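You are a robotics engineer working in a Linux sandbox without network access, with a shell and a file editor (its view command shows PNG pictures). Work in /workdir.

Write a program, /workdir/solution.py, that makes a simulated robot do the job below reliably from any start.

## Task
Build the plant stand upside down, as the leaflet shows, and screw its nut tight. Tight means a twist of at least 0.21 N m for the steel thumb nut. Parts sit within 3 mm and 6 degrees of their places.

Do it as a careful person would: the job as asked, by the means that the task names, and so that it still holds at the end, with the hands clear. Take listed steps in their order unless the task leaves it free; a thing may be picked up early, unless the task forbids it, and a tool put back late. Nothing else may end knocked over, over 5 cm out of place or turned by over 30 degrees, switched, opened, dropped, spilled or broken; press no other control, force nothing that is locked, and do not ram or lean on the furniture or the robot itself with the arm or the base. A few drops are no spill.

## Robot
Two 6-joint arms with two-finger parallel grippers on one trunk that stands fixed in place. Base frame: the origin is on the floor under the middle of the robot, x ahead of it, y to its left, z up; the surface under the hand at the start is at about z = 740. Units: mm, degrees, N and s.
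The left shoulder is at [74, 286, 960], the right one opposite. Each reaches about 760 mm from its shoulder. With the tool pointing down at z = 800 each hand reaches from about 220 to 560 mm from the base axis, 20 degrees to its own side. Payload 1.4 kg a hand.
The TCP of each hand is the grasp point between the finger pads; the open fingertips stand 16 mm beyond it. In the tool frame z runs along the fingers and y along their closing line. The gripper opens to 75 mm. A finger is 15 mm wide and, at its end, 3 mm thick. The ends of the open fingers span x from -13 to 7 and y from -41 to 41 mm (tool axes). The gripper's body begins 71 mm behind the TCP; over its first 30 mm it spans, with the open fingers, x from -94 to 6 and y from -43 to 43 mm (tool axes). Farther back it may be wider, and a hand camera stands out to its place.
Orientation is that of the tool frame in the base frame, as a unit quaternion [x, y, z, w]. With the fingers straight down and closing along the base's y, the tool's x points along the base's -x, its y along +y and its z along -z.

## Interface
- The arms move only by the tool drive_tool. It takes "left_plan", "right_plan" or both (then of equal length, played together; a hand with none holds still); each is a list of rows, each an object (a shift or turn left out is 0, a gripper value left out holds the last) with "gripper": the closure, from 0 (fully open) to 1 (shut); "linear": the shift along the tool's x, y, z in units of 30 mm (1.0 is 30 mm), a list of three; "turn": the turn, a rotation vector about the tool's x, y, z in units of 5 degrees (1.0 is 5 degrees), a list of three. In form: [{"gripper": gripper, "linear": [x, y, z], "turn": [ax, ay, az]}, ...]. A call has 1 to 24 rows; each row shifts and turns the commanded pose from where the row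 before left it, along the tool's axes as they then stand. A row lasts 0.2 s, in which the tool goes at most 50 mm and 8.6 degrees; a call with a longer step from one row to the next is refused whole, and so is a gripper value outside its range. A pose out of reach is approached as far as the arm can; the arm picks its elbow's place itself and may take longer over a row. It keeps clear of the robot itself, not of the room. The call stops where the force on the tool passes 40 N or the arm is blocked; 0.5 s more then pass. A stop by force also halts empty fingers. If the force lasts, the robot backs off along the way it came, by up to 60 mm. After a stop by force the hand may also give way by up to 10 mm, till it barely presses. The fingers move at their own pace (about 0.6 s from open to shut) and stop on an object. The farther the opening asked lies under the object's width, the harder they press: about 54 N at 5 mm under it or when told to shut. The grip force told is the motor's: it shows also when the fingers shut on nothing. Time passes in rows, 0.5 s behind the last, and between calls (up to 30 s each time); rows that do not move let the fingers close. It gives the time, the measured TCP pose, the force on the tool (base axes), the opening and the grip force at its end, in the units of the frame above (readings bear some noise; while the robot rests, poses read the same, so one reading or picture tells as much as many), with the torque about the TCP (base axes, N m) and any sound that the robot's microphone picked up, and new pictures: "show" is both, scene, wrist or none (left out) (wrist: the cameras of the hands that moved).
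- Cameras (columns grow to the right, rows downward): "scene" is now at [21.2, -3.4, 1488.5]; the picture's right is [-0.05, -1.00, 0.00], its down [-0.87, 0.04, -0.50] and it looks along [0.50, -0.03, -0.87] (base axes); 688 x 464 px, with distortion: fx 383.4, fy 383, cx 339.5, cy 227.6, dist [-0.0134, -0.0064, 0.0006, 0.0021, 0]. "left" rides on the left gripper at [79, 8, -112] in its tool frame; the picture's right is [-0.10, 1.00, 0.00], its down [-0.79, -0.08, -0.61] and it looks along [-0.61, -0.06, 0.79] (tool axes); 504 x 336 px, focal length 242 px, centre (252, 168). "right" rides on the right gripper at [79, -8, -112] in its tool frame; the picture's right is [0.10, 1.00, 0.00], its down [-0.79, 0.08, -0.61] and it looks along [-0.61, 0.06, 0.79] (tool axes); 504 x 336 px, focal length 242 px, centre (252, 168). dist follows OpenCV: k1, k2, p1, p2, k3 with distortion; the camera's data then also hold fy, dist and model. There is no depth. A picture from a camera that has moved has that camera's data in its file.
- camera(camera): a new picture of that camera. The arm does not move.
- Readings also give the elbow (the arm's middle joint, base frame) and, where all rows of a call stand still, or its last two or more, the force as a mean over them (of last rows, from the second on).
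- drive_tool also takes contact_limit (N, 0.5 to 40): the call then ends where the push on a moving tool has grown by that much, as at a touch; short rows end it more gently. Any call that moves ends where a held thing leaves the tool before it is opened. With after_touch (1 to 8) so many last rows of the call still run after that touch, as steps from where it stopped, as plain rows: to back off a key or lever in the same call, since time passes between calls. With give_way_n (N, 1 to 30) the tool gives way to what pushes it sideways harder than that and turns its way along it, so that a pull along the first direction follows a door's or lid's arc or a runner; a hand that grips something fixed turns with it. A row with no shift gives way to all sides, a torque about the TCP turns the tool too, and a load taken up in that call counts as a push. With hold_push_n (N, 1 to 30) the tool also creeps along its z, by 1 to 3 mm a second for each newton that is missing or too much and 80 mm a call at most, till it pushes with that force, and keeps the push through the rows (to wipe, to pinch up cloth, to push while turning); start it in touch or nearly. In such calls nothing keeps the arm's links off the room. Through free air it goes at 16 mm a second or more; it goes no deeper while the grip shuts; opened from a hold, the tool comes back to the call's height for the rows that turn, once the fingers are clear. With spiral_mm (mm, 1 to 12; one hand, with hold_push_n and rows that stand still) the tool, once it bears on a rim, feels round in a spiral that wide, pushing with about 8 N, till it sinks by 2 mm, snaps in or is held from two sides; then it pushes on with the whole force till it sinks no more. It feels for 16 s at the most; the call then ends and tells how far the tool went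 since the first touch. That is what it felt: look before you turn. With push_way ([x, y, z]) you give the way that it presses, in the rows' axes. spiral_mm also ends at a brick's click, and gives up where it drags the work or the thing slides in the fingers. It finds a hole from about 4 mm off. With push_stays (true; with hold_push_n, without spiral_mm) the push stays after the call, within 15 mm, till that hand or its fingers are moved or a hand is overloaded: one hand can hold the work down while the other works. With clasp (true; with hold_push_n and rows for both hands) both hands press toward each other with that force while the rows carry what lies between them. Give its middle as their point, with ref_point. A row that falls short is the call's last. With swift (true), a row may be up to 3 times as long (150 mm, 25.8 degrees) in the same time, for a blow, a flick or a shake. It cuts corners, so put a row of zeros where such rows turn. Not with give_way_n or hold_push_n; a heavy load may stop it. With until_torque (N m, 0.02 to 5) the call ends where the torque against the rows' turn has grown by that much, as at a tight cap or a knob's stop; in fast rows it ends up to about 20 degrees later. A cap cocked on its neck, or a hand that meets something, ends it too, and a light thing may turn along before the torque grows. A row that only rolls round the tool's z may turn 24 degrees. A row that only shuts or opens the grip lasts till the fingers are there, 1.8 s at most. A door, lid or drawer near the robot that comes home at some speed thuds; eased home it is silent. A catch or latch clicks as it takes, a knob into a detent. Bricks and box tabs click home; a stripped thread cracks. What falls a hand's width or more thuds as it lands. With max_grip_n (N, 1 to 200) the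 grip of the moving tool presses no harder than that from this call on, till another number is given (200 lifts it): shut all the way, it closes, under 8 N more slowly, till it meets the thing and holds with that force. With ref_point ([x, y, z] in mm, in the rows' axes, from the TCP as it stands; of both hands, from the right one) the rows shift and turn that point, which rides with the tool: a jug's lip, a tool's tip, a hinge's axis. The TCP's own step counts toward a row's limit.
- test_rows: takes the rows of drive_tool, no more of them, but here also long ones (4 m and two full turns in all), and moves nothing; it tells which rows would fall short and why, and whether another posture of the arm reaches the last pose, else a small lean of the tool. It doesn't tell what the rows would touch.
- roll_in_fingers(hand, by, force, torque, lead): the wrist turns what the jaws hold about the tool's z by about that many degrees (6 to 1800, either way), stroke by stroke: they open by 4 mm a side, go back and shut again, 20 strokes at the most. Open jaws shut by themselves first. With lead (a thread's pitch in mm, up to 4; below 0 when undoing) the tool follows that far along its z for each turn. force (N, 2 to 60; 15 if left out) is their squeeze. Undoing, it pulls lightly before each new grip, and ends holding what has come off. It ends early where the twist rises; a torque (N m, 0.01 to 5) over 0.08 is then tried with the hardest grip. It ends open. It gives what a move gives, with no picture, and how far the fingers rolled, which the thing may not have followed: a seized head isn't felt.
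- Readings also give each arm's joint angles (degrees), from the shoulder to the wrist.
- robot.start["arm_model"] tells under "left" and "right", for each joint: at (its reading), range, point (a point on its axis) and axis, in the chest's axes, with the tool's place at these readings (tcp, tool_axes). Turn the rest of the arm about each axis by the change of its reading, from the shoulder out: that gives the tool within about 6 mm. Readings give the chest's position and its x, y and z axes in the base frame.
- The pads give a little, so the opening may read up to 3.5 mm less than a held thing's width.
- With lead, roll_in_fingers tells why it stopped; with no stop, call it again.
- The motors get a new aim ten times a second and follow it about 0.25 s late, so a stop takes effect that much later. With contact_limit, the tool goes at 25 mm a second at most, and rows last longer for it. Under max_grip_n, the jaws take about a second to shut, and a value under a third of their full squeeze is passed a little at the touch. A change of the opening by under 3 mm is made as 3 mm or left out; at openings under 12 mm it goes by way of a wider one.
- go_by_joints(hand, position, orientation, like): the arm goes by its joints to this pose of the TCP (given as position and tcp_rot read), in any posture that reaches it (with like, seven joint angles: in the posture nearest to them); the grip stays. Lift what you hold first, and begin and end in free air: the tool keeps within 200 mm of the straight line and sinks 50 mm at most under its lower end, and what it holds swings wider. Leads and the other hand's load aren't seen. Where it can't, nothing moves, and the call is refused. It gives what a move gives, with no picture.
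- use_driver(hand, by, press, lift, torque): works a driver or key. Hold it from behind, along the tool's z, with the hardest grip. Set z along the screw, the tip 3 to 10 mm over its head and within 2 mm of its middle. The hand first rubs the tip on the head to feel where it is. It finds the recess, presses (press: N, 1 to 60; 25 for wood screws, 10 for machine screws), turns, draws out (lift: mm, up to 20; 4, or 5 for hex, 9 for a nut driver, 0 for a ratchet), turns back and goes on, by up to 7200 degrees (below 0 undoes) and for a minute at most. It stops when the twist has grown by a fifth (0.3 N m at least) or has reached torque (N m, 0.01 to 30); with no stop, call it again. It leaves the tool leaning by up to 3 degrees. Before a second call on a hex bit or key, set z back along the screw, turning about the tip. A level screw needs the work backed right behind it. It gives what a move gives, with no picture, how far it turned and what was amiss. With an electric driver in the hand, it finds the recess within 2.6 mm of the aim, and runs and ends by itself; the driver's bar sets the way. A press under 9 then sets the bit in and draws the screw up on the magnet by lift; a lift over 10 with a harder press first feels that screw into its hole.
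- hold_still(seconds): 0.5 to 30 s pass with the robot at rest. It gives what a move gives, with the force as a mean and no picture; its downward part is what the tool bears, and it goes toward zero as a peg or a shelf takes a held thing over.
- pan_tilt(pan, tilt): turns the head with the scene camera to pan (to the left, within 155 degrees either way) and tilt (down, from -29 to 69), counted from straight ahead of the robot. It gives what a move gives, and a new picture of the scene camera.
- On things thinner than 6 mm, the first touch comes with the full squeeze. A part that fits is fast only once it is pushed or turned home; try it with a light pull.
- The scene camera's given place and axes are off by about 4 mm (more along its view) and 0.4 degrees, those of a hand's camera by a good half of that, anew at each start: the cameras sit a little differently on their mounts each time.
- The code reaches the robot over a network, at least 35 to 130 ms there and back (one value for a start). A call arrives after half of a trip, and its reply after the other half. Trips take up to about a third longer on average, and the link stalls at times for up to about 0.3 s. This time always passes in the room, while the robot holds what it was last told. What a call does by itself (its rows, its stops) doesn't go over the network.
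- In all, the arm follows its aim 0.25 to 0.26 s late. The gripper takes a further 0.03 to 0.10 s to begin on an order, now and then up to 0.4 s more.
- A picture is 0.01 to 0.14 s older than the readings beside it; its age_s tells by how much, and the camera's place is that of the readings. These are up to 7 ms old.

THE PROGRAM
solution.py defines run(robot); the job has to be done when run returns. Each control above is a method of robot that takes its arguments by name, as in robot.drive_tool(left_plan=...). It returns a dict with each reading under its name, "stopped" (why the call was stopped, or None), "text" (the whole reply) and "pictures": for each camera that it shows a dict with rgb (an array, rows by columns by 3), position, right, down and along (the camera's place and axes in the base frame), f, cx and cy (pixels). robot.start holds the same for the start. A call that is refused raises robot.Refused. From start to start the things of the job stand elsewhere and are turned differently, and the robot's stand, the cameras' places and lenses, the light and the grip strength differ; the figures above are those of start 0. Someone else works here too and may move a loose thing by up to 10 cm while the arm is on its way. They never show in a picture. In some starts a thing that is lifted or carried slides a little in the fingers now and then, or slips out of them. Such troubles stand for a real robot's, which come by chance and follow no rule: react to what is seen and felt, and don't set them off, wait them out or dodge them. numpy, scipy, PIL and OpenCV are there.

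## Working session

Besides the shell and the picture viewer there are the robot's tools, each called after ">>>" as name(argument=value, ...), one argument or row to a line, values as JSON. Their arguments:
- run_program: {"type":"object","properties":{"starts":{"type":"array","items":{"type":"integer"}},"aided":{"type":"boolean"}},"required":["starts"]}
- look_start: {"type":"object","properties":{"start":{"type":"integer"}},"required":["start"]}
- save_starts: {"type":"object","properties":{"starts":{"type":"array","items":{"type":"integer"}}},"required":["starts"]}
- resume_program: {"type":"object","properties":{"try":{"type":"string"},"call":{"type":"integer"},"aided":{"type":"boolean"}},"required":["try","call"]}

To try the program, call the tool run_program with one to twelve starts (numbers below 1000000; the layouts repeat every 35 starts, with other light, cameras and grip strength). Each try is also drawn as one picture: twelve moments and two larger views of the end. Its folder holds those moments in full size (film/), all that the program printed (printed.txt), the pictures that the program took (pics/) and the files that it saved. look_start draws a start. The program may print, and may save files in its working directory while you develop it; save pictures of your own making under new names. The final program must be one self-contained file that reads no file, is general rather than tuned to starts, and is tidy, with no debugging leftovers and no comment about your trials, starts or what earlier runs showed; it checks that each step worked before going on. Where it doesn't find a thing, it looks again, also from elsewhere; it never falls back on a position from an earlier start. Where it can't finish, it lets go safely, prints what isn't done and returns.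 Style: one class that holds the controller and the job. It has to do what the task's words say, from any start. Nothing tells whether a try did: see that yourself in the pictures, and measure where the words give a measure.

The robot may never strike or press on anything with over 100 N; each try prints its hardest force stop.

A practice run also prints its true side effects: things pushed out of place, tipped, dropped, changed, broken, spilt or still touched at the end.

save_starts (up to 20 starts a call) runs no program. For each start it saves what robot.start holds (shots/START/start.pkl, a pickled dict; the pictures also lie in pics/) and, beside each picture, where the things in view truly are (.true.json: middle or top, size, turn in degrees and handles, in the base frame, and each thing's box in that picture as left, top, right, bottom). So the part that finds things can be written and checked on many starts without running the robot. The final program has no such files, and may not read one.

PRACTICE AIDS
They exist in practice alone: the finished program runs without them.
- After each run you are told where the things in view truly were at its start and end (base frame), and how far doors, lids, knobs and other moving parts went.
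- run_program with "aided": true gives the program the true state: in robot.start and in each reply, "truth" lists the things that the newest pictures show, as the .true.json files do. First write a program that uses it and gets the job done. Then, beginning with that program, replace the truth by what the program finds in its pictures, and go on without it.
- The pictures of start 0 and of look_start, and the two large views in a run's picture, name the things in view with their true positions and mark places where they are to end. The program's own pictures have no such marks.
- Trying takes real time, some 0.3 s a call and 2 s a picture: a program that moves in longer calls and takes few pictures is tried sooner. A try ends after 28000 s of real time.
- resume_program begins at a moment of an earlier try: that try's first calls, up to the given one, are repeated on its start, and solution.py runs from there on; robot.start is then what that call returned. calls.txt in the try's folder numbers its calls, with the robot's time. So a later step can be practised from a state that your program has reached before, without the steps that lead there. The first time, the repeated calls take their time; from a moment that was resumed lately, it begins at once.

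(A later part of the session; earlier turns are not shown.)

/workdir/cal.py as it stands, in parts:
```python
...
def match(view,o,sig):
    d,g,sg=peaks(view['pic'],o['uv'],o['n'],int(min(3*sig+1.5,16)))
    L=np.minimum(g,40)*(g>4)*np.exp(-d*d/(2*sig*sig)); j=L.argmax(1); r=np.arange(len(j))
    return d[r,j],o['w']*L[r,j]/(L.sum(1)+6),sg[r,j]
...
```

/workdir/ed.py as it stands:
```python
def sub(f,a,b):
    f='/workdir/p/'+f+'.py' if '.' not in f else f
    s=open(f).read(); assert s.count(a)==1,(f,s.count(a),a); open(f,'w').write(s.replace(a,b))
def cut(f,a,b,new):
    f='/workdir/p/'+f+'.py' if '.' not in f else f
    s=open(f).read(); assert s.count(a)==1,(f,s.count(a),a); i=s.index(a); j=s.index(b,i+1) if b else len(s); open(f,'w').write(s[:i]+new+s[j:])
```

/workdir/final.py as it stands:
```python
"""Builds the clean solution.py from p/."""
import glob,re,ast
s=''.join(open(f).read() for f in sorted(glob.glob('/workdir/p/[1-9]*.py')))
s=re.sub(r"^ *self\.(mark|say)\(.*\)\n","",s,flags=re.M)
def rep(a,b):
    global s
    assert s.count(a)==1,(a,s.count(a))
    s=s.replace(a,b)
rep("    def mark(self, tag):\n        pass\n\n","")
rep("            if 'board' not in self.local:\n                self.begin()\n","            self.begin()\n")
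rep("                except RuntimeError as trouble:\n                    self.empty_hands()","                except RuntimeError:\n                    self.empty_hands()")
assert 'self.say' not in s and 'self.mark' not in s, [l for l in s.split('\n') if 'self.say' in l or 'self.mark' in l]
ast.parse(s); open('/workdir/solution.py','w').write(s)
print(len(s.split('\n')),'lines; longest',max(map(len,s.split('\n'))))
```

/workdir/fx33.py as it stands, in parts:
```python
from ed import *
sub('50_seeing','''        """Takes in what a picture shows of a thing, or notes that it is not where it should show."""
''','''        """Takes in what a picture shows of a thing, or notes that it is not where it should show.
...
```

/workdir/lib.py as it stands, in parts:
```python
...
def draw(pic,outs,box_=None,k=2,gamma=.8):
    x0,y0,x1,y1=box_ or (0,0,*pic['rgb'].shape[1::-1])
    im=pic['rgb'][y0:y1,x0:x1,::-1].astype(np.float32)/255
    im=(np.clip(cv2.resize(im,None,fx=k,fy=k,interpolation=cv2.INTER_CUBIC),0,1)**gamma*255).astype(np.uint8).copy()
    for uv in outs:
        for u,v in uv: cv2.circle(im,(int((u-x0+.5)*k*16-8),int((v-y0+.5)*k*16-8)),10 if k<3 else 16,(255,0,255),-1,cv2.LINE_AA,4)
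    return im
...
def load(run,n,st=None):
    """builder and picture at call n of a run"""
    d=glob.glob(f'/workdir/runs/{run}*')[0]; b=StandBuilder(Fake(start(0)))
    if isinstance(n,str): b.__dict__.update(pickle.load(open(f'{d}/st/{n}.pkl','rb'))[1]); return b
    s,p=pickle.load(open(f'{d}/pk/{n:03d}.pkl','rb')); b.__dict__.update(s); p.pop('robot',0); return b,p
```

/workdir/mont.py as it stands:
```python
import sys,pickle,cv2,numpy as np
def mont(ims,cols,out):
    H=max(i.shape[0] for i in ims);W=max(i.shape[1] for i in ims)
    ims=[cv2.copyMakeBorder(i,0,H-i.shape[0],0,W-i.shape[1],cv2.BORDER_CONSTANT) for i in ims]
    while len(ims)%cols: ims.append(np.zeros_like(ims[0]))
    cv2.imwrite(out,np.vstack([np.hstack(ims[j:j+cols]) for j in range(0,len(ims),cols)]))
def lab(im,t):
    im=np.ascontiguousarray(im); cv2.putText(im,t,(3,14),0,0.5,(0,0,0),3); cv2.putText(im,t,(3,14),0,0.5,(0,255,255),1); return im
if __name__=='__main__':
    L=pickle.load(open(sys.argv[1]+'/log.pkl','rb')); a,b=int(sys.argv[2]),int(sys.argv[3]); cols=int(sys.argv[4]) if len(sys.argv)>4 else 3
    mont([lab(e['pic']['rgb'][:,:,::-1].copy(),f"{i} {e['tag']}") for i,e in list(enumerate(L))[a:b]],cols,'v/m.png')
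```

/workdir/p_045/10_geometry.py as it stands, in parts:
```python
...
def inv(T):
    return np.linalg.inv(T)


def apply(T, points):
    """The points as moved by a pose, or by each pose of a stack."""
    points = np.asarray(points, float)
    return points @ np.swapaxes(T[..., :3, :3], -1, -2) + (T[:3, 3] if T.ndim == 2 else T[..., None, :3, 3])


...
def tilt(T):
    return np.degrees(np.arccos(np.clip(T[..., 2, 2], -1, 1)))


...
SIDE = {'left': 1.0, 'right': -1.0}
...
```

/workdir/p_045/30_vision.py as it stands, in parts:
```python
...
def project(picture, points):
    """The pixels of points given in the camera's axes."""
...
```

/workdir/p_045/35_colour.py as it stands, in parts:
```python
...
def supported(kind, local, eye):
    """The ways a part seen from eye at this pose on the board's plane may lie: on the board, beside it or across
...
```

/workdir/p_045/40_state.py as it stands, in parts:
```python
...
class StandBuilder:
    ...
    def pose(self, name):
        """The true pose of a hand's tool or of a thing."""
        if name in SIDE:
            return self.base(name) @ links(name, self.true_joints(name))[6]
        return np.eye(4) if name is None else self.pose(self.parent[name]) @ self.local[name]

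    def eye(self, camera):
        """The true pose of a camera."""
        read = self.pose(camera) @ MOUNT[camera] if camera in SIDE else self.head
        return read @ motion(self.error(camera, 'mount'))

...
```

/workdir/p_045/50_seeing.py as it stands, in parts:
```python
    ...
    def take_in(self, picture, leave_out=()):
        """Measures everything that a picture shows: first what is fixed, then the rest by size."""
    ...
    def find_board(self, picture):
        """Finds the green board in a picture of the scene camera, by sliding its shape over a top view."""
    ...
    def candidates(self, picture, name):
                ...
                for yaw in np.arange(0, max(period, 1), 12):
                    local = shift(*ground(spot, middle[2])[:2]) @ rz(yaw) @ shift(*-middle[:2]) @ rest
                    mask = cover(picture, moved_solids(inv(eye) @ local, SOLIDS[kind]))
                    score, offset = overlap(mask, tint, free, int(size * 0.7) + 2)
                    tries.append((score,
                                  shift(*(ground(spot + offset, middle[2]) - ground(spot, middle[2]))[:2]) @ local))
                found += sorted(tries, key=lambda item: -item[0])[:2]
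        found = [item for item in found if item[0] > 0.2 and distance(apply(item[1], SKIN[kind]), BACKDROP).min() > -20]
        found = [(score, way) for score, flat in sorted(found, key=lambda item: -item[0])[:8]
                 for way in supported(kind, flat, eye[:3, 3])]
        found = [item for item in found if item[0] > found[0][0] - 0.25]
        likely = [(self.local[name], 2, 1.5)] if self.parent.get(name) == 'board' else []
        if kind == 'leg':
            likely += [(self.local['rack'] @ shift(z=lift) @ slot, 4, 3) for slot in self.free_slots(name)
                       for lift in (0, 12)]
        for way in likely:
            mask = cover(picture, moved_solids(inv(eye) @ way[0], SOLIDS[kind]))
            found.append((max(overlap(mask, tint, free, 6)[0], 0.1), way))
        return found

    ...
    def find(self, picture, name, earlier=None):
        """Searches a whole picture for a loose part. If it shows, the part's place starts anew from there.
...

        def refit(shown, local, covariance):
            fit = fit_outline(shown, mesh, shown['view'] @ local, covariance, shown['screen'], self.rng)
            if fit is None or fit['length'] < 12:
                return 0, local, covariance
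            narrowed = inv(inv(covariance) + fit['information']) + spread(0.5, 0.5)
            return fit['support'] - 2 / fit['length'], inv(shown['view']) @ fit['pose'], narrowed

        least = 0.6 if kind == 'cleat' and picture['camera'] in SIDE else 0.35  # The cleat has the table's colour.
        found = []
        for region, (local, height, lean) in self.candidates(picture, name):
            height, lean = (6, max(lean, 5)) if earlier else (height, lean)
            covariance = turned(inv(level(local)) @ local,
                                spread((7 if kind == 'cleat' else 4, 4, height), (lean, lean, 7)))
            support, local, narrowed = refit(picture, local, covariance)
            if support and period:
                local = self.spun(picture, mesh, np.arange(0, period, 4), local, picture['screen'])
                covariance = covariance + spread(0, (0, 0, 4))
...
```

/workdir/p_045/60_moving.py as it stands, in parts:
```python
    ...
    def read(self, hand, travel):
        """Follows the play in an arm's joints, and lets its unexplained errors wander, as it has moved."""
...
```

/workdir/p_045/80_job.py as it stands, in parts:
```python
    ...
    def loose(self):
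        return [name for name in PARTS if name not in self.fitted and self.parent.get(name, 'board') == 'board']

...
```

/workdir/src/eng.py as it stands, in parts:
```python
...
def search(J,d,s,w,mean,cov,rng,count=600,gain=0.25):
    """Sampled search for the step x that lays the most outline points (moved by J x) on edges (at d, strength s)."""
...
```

```bash
cd /workdir && export OMP_NUM_THREADS=1 OPENBLAS_NUM_THREADS=1; sed -n 242,280p runs/049_start330/log.txt | cut -c1-170; python - <<'EOF'
import cv2,numpy as np
d='/workdir/runs/049_start330/ov/'
ims=[]
for x in ['003','388','390','395','409','420']:
    im=cv2.resize(cv2.imread(d+x+'.jpg'),(640,430)); cv2.putText(im,x,(4,22),0,.8,(0,255,255),2); ims.append(im)
cv2.imwrite('/workdir/m330.png',np.vstack([np.hstack(ims[i:i+3]) for i in range(0,6,3)]))
EOF
cat > y16.py <<'EOF'
import glob,re,numpy as np,collections
R=collections.defaultdict(list)
for f in sorted(glob.glob('/workdir/runs/0[3-4]*/log.txt')):
    if int(f[14:17])<34: continue
    L=open(f).read().split('\n')
    for i,l in enumerate(L):
        m=re.search(r'find (nut|plate|cleat|pillar) True \[([^\]]+)\].*tilt (\d+) .*?\b\1:([\d.]+)/(\d+)',l)
        if not m or ' look ' not in L[i-1] and ' find ' not in L[i-1]: continue
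        j=i
        while ' look ' not in L[j] and j>0: j-=1
        cam=L[j].split(' look ')[1].split()[0] if j else 'scene'
        if not any('MARK begun' in x for x in L[:i]): cam='scene0'
        p=np.array(m[2].split(),float); k=m[1]
        # the last find of this kind before it is next held
        last=None; held=False
        for x in L[i:]:
            mm=re.search(r'find '+k+r' True \[([^\]]+)\]',x)
            if mm: last=np.array(mm[1].split(),float)
            if re.search(r' took True',x) and ('take '+k) in prev: held=True; break
            if '] take ' in x: prev=x
            elif 'prev' not in dir(): prev=''
        if held: R[k,'hand' if cam in('left','right') else cam].append((np.linalg.norm((p-last)[:2])<25,float(m[4]),int(m[5]),int(m[3]),f[14:27],l[:12]))
for key,r in sorted(R.items()):
    for t in (True,False):
        s=[x[1] for x in r if x[0]==t]
        if s: print(key,t,len(s),np.percentile(s,[0,1,5,25,50,75,95,100]).round(2))
r=R['nut','hand']
print(sorted([x[1:] for x in r if x[0]])[:14]); print(sorted([x[1:] for x in r if not x[0]]))
EOF
python y16.py
```

```text
[388 532s] look left doubt 0.5 board:0.83/44/1 socket:0.89/249/2 
[388 532s] find nut True [619.6 360.6 742.5] yaw 12 tilt 4 nut:0.43/61/2 WIDE-nut:0.43/61/2
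[390 537s] look left doubt 0.6 board:0.91/37/0 socket:0.82/69/0 
[390 537s] find nut True [619.9 356.  736.4] yaw 2 tilt 6 nut:0.45/63/0 WIDE-nut:0.43/63/0
[390 537s] locate nut True
[390 537s] take nut left lean 45 [-3.5  6.1 22.8]
[393 542s] look left doubt 0.5 board:0.83/36/0 rack:0.84/101/0 socket:0.91/110/1 nut:0.42/78/5 WIDE-nut:0.39/79/2 MISSED nut
[393 542s]  took False gap 55.7 
[395 547s] look scene  board:0.76/154/0 rack:0.87/339/0 socket:0.83/123/0 top:0.60/139/1 cleat:0.72/68/0 pillar:0.74/37/0 leg1:0.74/46/0 leg2:0.80/59/0 leg3:0.74/57/0 leg
[395 547s] find nut True [616.5 363.  739.5] yaw 0 tilt 0 nut:0.50/18/0
[398 552s] look left doubt 0.4 board:0.80/35/0 socket:0.86/310/4 
[398 552s] find nut False 
[400 556s] look scene  board:0.77/154/0 rack:0.87/339/0 socket:0.83/123/0 top:0.59/139/0 cleat:0.72/67/0 pillar:0.72/36/0 leg1:0.72/46/0 leg2:0.80/59/0 leg3:0.75/57/0 leg
[402 561s] look left doubt 0.4 board:0.87/27/0 rack:0.84/106/1 socket:0.85/238/5 top:0.74/17/0 
[402 561s] find nut True [616.3 360.5 741.5] yaw -4 tilt 1 nut:0.43/63/1 WIDE-nut:0.43/64/2
[404 565s] look left doubt 0.3 board:0.98/44/0 socket:0.89/178/13 
[404 565s] find nut True [625.4 365.4 737.1] yaw -11 tilt 13 nut:0.43/65/1 WIDE-nut:0.44/65/1
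[404 565s] locate nut True
[404 565s] take nut left lean 5 [-0.  -0.9 26. ]
[407 573s] look left doubt 0.5 board:0.84/64/0 socket:0.88/145/2 nut:0.24/67/1 WIDE-nut:0.26/67/1 MISSED nut
[407 573s]  took False gap 55.7 
[409 577s] look scene  board:0.77/154/0 rack:0.87/339/0 socket:0.83/123/0 top:0.59/139/0 cleat:0.72/67/0 pillar:0.72/36/0 leg1:0.73/46/0 leg2:0.80/59/0 leg3:0.72/57/0 leg
[409 577s] find nut True [629.4 377.8 752.1] yaw 108 tilt 90 nut:0.71/17/0
[412 583s] look left doubt 0.4 board:0.79/30/0 rack:0.84/112/0 socket:0.80/176/3 
[412 583s] find nut False 
[414 588s] look scene  board:0.77/154/0 rack:0.87/339/0 socket:0.83/123/0 top:0.60/139/0 cleat:0.72/67/0 pillar:0.73/36/0 leg1:0.73/46/0 leg2:0.80/59/0 leg3:0.73/57/0 leg
[416 591s] look left doubt 0.9 board:0.93/24/0 
[416 591s] find nut False nut:0.35/64/0 WIDE-nut:0.36/64/0
[418 596s] look scene  board:0.77/154/0 rack:0.87/339/0 socket:0.83/123/0 top:0.60/139/0 cleat:0.73/67/0 pillar:0.73/36/0 leg1:0.74/46/0 leg2:0.80/59/0 leg3:0.72/57/0 leg
[420 601s] look left doubt 0.4 board:0.81/29/0 socket:0.90/306/5 
[420 601s] find nut True [688.3 283.1 739.5] yaw -1 tilt 0 nut:0.55/46/0 WIDE-nut:0.55/46/0
[422 606s] look left doubt 0.6 board:0.98/32/0 socket:0.96/15/0 
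[422 606s] find nut False 
[424 610s] look left doubt 0.5 board:0.91/80/0 socket:0.91/211/1 top:0.56/37/0 cleat:0.91/60/1 pillar:0.97/16/0 MISSED nut
[424 610s] find nut True [340.2 439.8 751.7] yaw 1 tilt 0 nut:0.93/47/0
[426 612s] look left doubt 0.4 board:0.91/69/1 rack:0.86/13/0 socket:0.92/232/1 top:0.66/52/0 
[426 612s] find nut True [340.2 440.  752.7] yaw 0 tilt 2 nut:0.83/61/0
[426 612s] locate nut True
[426 612s] take nut left lean 0 [-0.   0.  19.5]
('cleat', 'hand') True 142 [0.81 0.86 0.91 0.95 0.97 0.98 0.98 0.99]
('cleat', 'hand') False 6 [0.56 0.57 0.62 0.84 0.92 0.96 0.98 0.99]
('cleat', 'scene') True 9 [0.77 0.77 0.79 0.82 0.89 0.97 0.98 0.98]
('cleat', 'scene') False 2 [0.6  0.6  0.61 0.67 0.74 0.81 0.87 0.88]
('cleat', 'scene0') True 101 [0.75 0.76 0.78 0.84 0.9  0.95 0.97 0.98]
('cleat', 'scene0') False 6 [0.55 0.55 0.56 0.6  0.72 0.86 0.88 0.88]
('nut', 'hand') True 119 [0.6  0.6  0.68 0.75 0.79 0.83 0.85 0.93]
('nut', 'hand') False 8 [0.43 0.43 0.43 0.43 0.44 0.56 0.72 0.78]
('nut', 'scene') True 4 [0.76 0.76 0.78 0.86 0.9  0.92 0.93 0.93]
('nut', 'scene') False 3 [0.5  0.5  0.51 0.54 0.59 0.65 0.7  0.71]
('nut', 'scene0') True 90 [0.47 0.59 0.66 0.79 0.87 0.91 0.94 0.95]
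('nut', 'scene0') False 11 [0.46 0.46 0.46 0.52 0.57 0.72 0.77 0.77]
('pillar', 'hand') True 183 [0.64 0.64 0.68 0.79 0.83 0.87 0.9  0.93]
('pillar', 'hand') False 6 [0.66 0.66 0.66 0.68 0.7  0.73 0.75 0.76]
('pillar', 'scene') True 7 [0.72 0.72 0.73 0.76 0.76 0.78 0.81 0.81]
('pillar', 'scene0') True 100 [0.71 0.71 0.74 0.77 0.8  0.82 0.85 0.92]
('pillar', 'scene0') False 4 [0.5  0.5  0.51 0.55 0.58 0.64 0.73 0.75]
('plate', 'hand') True 107 [0.71 0.72 0.75 0.83 0.88 0.9  0.93 0.96]
('plate', 'hand') False 2 [0.87 0.87 0.87 0.89 0.9  0.92 0.94 0.94]
('plate', 'scene') True 6 [0.86 0.86 0.86 0.86 0.86 0.87 0.87 0.87]
('plate', 'scene0') True 92 [0.55 0.67 0.73 0.85 0.87 0.9  0.94 0.95]
('plate', 'scene0') False 4 [0.88 0.88 0.88 0.88 0.88 0.9  0.91 0.91]
[(0.6, 61, 0, '042_start300/', '[427 618s] f'), (0.6, 61, 0, '044_start317/', '[426 598s] f'), (0.62, 60, 0, '040_start274/', '[464 673s] f'), (0.62, 61, 2, '042_start304/', '[354 563s] f'), (0.63, 61, 0, '045_start317/', '[416 540s] f'), (0.65, 61, 0, '042_start294/', '[418 594s] f'), (0.68, 54, 23, '034_start144/', '[397 523s] f'), (0.68, 65, 0, '034_start144/', '[399 528s] f'), (0.69, 64, 2, '034_start96/l', '[407 556s] f'), (0.7, 60, 1, '039_start258/', '[435 601s] f'), (0.7, 61, 1, '040_start276/', '[458 741s] f'), (0.7, 64, 1, '044_start320/', '[387 541s] f'), (0.71, 59, 1, '036_start222/', '[601 905s] f'), (0.71, 61, 0, '035_start128/', '[444 602s] f')]
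[(0.43, 61, 4, '049_start330/', '[388 532s] f'), (0.43, 63, 1, '049_start330/', '[402 561s] f'), (0.43, 65, 13, '049_start330/', '[404 565s] f'), (0.44, 57, 96, '039_start260/', '[68 106s] fi'), (0.45, 63, 6, '049_start330/', '[390 537s] f'), (0.55, 46, 0, '049_start330/', '[420 601s] f'), (0.6, 15, 0, '036_start222/', '[587 883s] f'), (0.78, 61, 0, '035_start112/', '[396 562s] f')]
```

View /workdir/m330.png

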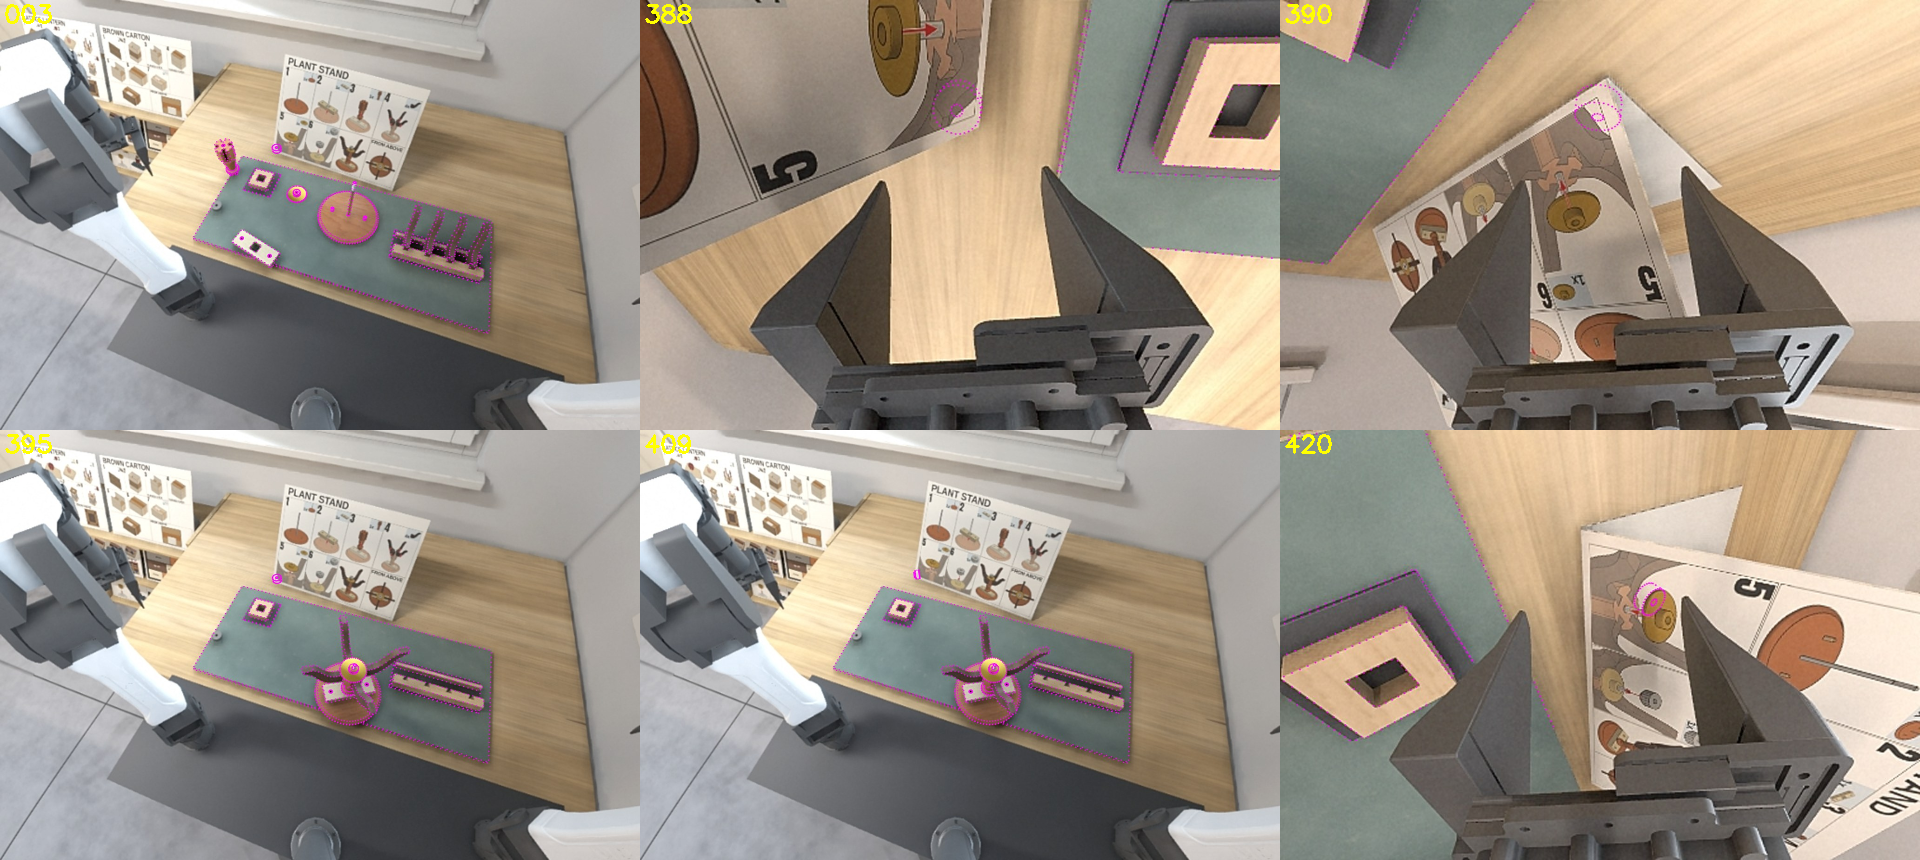

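```bash
cd /workdir && export OMP_NUM_THREADS=1 OPENBLAS_NUM_THREADS=1; grep -n "def supported" -A26 p/35_colour.py; grep -n "'nut':" p/*.py | grep -i "rest\|rx(\|ry(" ; cat > y17.py <<'EOF'
from lib import *
import re
cases=[]
for f in sorted(glob.glob('/workdir/runs/0[34]*/log.txt')):
    run=f.split('/')[3]
    if int(run[:3])<38: continue
    L=open(f).read().split('\n')
    i=next((i for i,l in enumerate(L) if 'MARK nut_held' in l),None)
    if i is None: continue
    finds=[re.search(r'find nut True \[([^\]]+)\]',l) for l in L[:i]]; finds=[m for m in finds if m]
    truth=np.array(finds[-1][1].split(),float)
    first=next(l for l in L if 'find nut' in l); ns=[int(re.match(r'\[(\d+)',first)[1])]
    j=next(j for j,l in enumerate(L) if 'MARK plate_done' in l)
    ns+=[int(re.match(r'\[(\d+)',l)[1]) for l in L[j:i] if 'look scene' in l][:2]
    cases+=[(run,n,truth) for n in ns]
part=int(sys.argv[1]); bad=0; tot=0; t0=time.time()
for run,n,truth in cases[part::2]:
    try: b,p=load(run,n)
    except Exception as e: continue
    if n<12:
        b.find_board(p)
        for k in b.loose():
            if k!='nut': b.find(p,k)
    else: b.take_in(p)
    b.local.pop('nut',0); b.parent.pop('nut',0); b.missed.discard('nut'); b.false_leads=[]
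    ok=b.find(p,'nut'); tot+=1
    if not ok or np.linalg.norm((b.pose('nut')[:3,3]-truth)[:2])>25:
        bad+=1; print(run,n,'truth',truth,'got',ok and b.pose('nut')[:3,3].round())
print('bad',bad,'of',tot,f'{time.time()-t0:.0f}s')
EOF
(python y17.py 0 > y17_0.txt & python y17.py 1 > y17_1.txt; wait); cat y17_0.txt y17_1.txt | sort
```

```text
102:def supported(kind, local, eye):
103-    """The ways a part seen from eye at this pose on the board's plane may lie: on the board, beside it or across
104-    its edge. Each comes with the spread of its height and tilt."""
105-    middle = apply(local, MIDDLE[kind])
106-    axis = np.argmax(np.abs(middle[:2]) - [160, 400])
107-    outward = np.eye(3)[axis] * np.sign(middle[axis])
108-    edge, lower = outward * (160, 400)[axis], shift(z=-BOARD_THICKNESS)
109-    points = apply(local, SKIN[kind])
110-    foot = (points[points[:, 2] < BOARD_THICKNESS] - edge) @ outward
111-    lean = np.arcsin(BOARD_THICKNESS / max(foot.max(), 18))
112-    tipped = shift(*edge) @ motion(np.r_[0, 0, 0, np.cross(UP, outward) * lean]) @ shift(*-edge)
113-    ways = []
114-    for change in (np.eye(4), lower, tipped):
115-        now = apply(change, middle)
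116-        sight = eye + (middle - eye) * (now[2] - eye[2]) / (middle[2] - eye[2])
117-        beyond, moved = (sight - edge) @ outward, foot + (sight - middle) @ outward
118-        if change is lower:
119-            possible = moved.min() > -7
120-        elif change is tipped:
121-            possible = beyond > -7 and moved.min() < 4
122-        else:
123-            possible = beyond < 7
124-        if possible:
125-            ways.append((shift(*(sight - now)) @ change @ local, change is tipped))
126-    unsure = len(ways) > 1 or tilt(local) > 20
127-    return [(pose, 5 if unsure or leans else 0.3, np.degrees(lean) / 3 if leans else 3 if unsure else 0.25)
128-            for pose, leans in ways]
p/35_colour.py:95:    'nut': [(rx(0), 0), (ry(90), 360), (rx(180), 0)],
039_start260 3 truth [337.2 441.5 752.4] got [611. 377. 753.]
039_start261 3 truth [356.6 377.5 751.8] got [452. 657. 739.]
040_start269 3 truth [438.9 413.5 750.6] got False
040_start292 3 truth [507.6 417.5 752.4] got [641. 194. 752.]
041_start288 2 truth [557.5 354.1 751.7] got False
042_start299 3 truth [437.5 314.1 752.1] got False
044_start317 3 truth [421.7 415.6 752.2] got [263. 344. 740.]
045_start323 3 truth [549.9 361.1 751.1] got False
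049_start330 3 truth [340.2 440.  752.7] got [619. 363. 740.]
049_start330 395 truth [340.2 440.  752.7] got [680. 379. 739.]
049_start330 400 truth [340.2 440.  752.7] got [617. 364. 740.]
bad 5 of 30 83s
bad 6 of 30 83s
```

```bash
cd /workdir && export OMP_NUM_THREADS=1 OPENBLAS_NUM_THREADS=1; cat > fx34.py <<'EOF'
from ed import *
sub('50_seeing','''        found = [(score, way) for score, flat in sorted(found, key=lambda item: -item[0])[:8]
                 for way in supported(kind, flat, eye[:3, 3])]
        found = [item for item in found if item[0] > found[0][0] - 0.25]
''','''        found.sort(key=lambda item: -item[0])
        found = [(score, way) for rank, (score, flat) in enumerate(found)
                 if rank < 8 and score > found[0][0] - 0.25 or kind == 'nut' and tilt(flat) < 1
                 for way in supported(kind, flat, eye[:3, 3])]
''')
sub('50_seeing','''        least = 0.6 if kind == 'cleat' and picture['camera'] in SIDE else 0.35  # The cleat has the table's colour.
''','''        # The cleat has the table's colour and the nut the leaflet's: from close by, their edges have to fit well.
        least = {'cleat': 0.6, 'nut': 0.52}.get(kind, 0.35) if picture['camera'] in SIDE else 0.35
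''')
EOF
python fx34.py; (python y17.py 0 > y17_0.txt & python y17.py 1 > y17_1.txt; wait); cat y17_0.txt y17_1.txt | sort; python - <<'EOF'
from lib import *
ims=[]
for run,n,t in [('039_start260',3,(337,441)),('039_start261',3,(357,377)),('040_start269',3,(439,413)),('040_start292',3,(508,417)),('041_start288',2,(557,354)),('042_start299',3,(437,314)),('044_start317',3,(422,416)),('045_start323',3,(550,361))]:
    b,p=load(run,n); u,v=project(p,apply(inv(b.eye('scene')),np.array([[*t,760.]])))[0].astype(int)
    ims.append(lab(draw(p,[],(u-45,v-45,u+45,v+45),4),run))
cv2.imwrite('m330.png',np.vstack([np.hstack(ims[:4]),np.hstack(ims[4:])]))
EOF
```

```text
042_start299 3 truth [437.5 314.1 752.1] got False
bad 0 of 30 77s
bad 1 of 30 76s
```

View /workdir/m330.png

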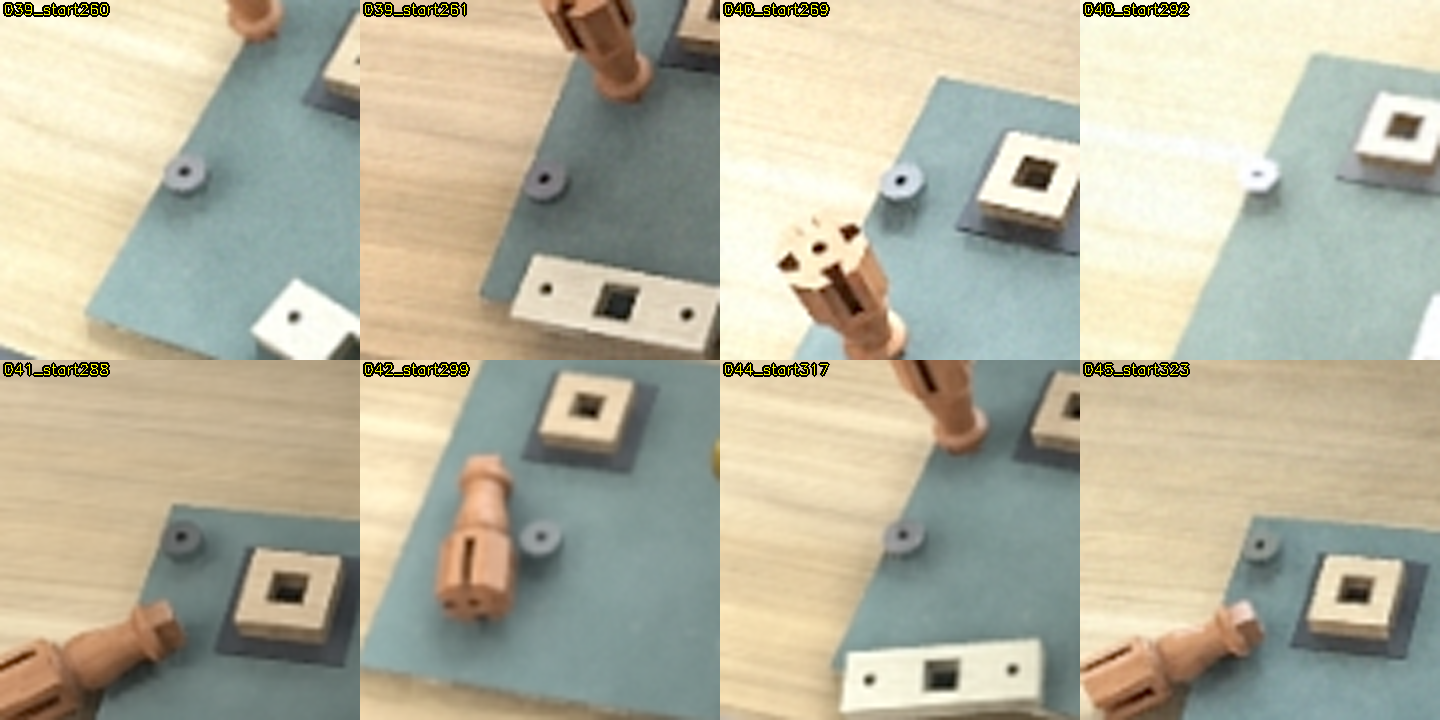

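```bash
cd /workdir && python final.py && python chk.py && cp solution.py clean_050.py && rm -rf p_050 && cp -r p p_050 && md5sum solution.py
```

```text
2588 lines; longest 120
unused def __init__
['StandBuilder']
fd475182c60749409dc1d19cb3651189  solution.py
```

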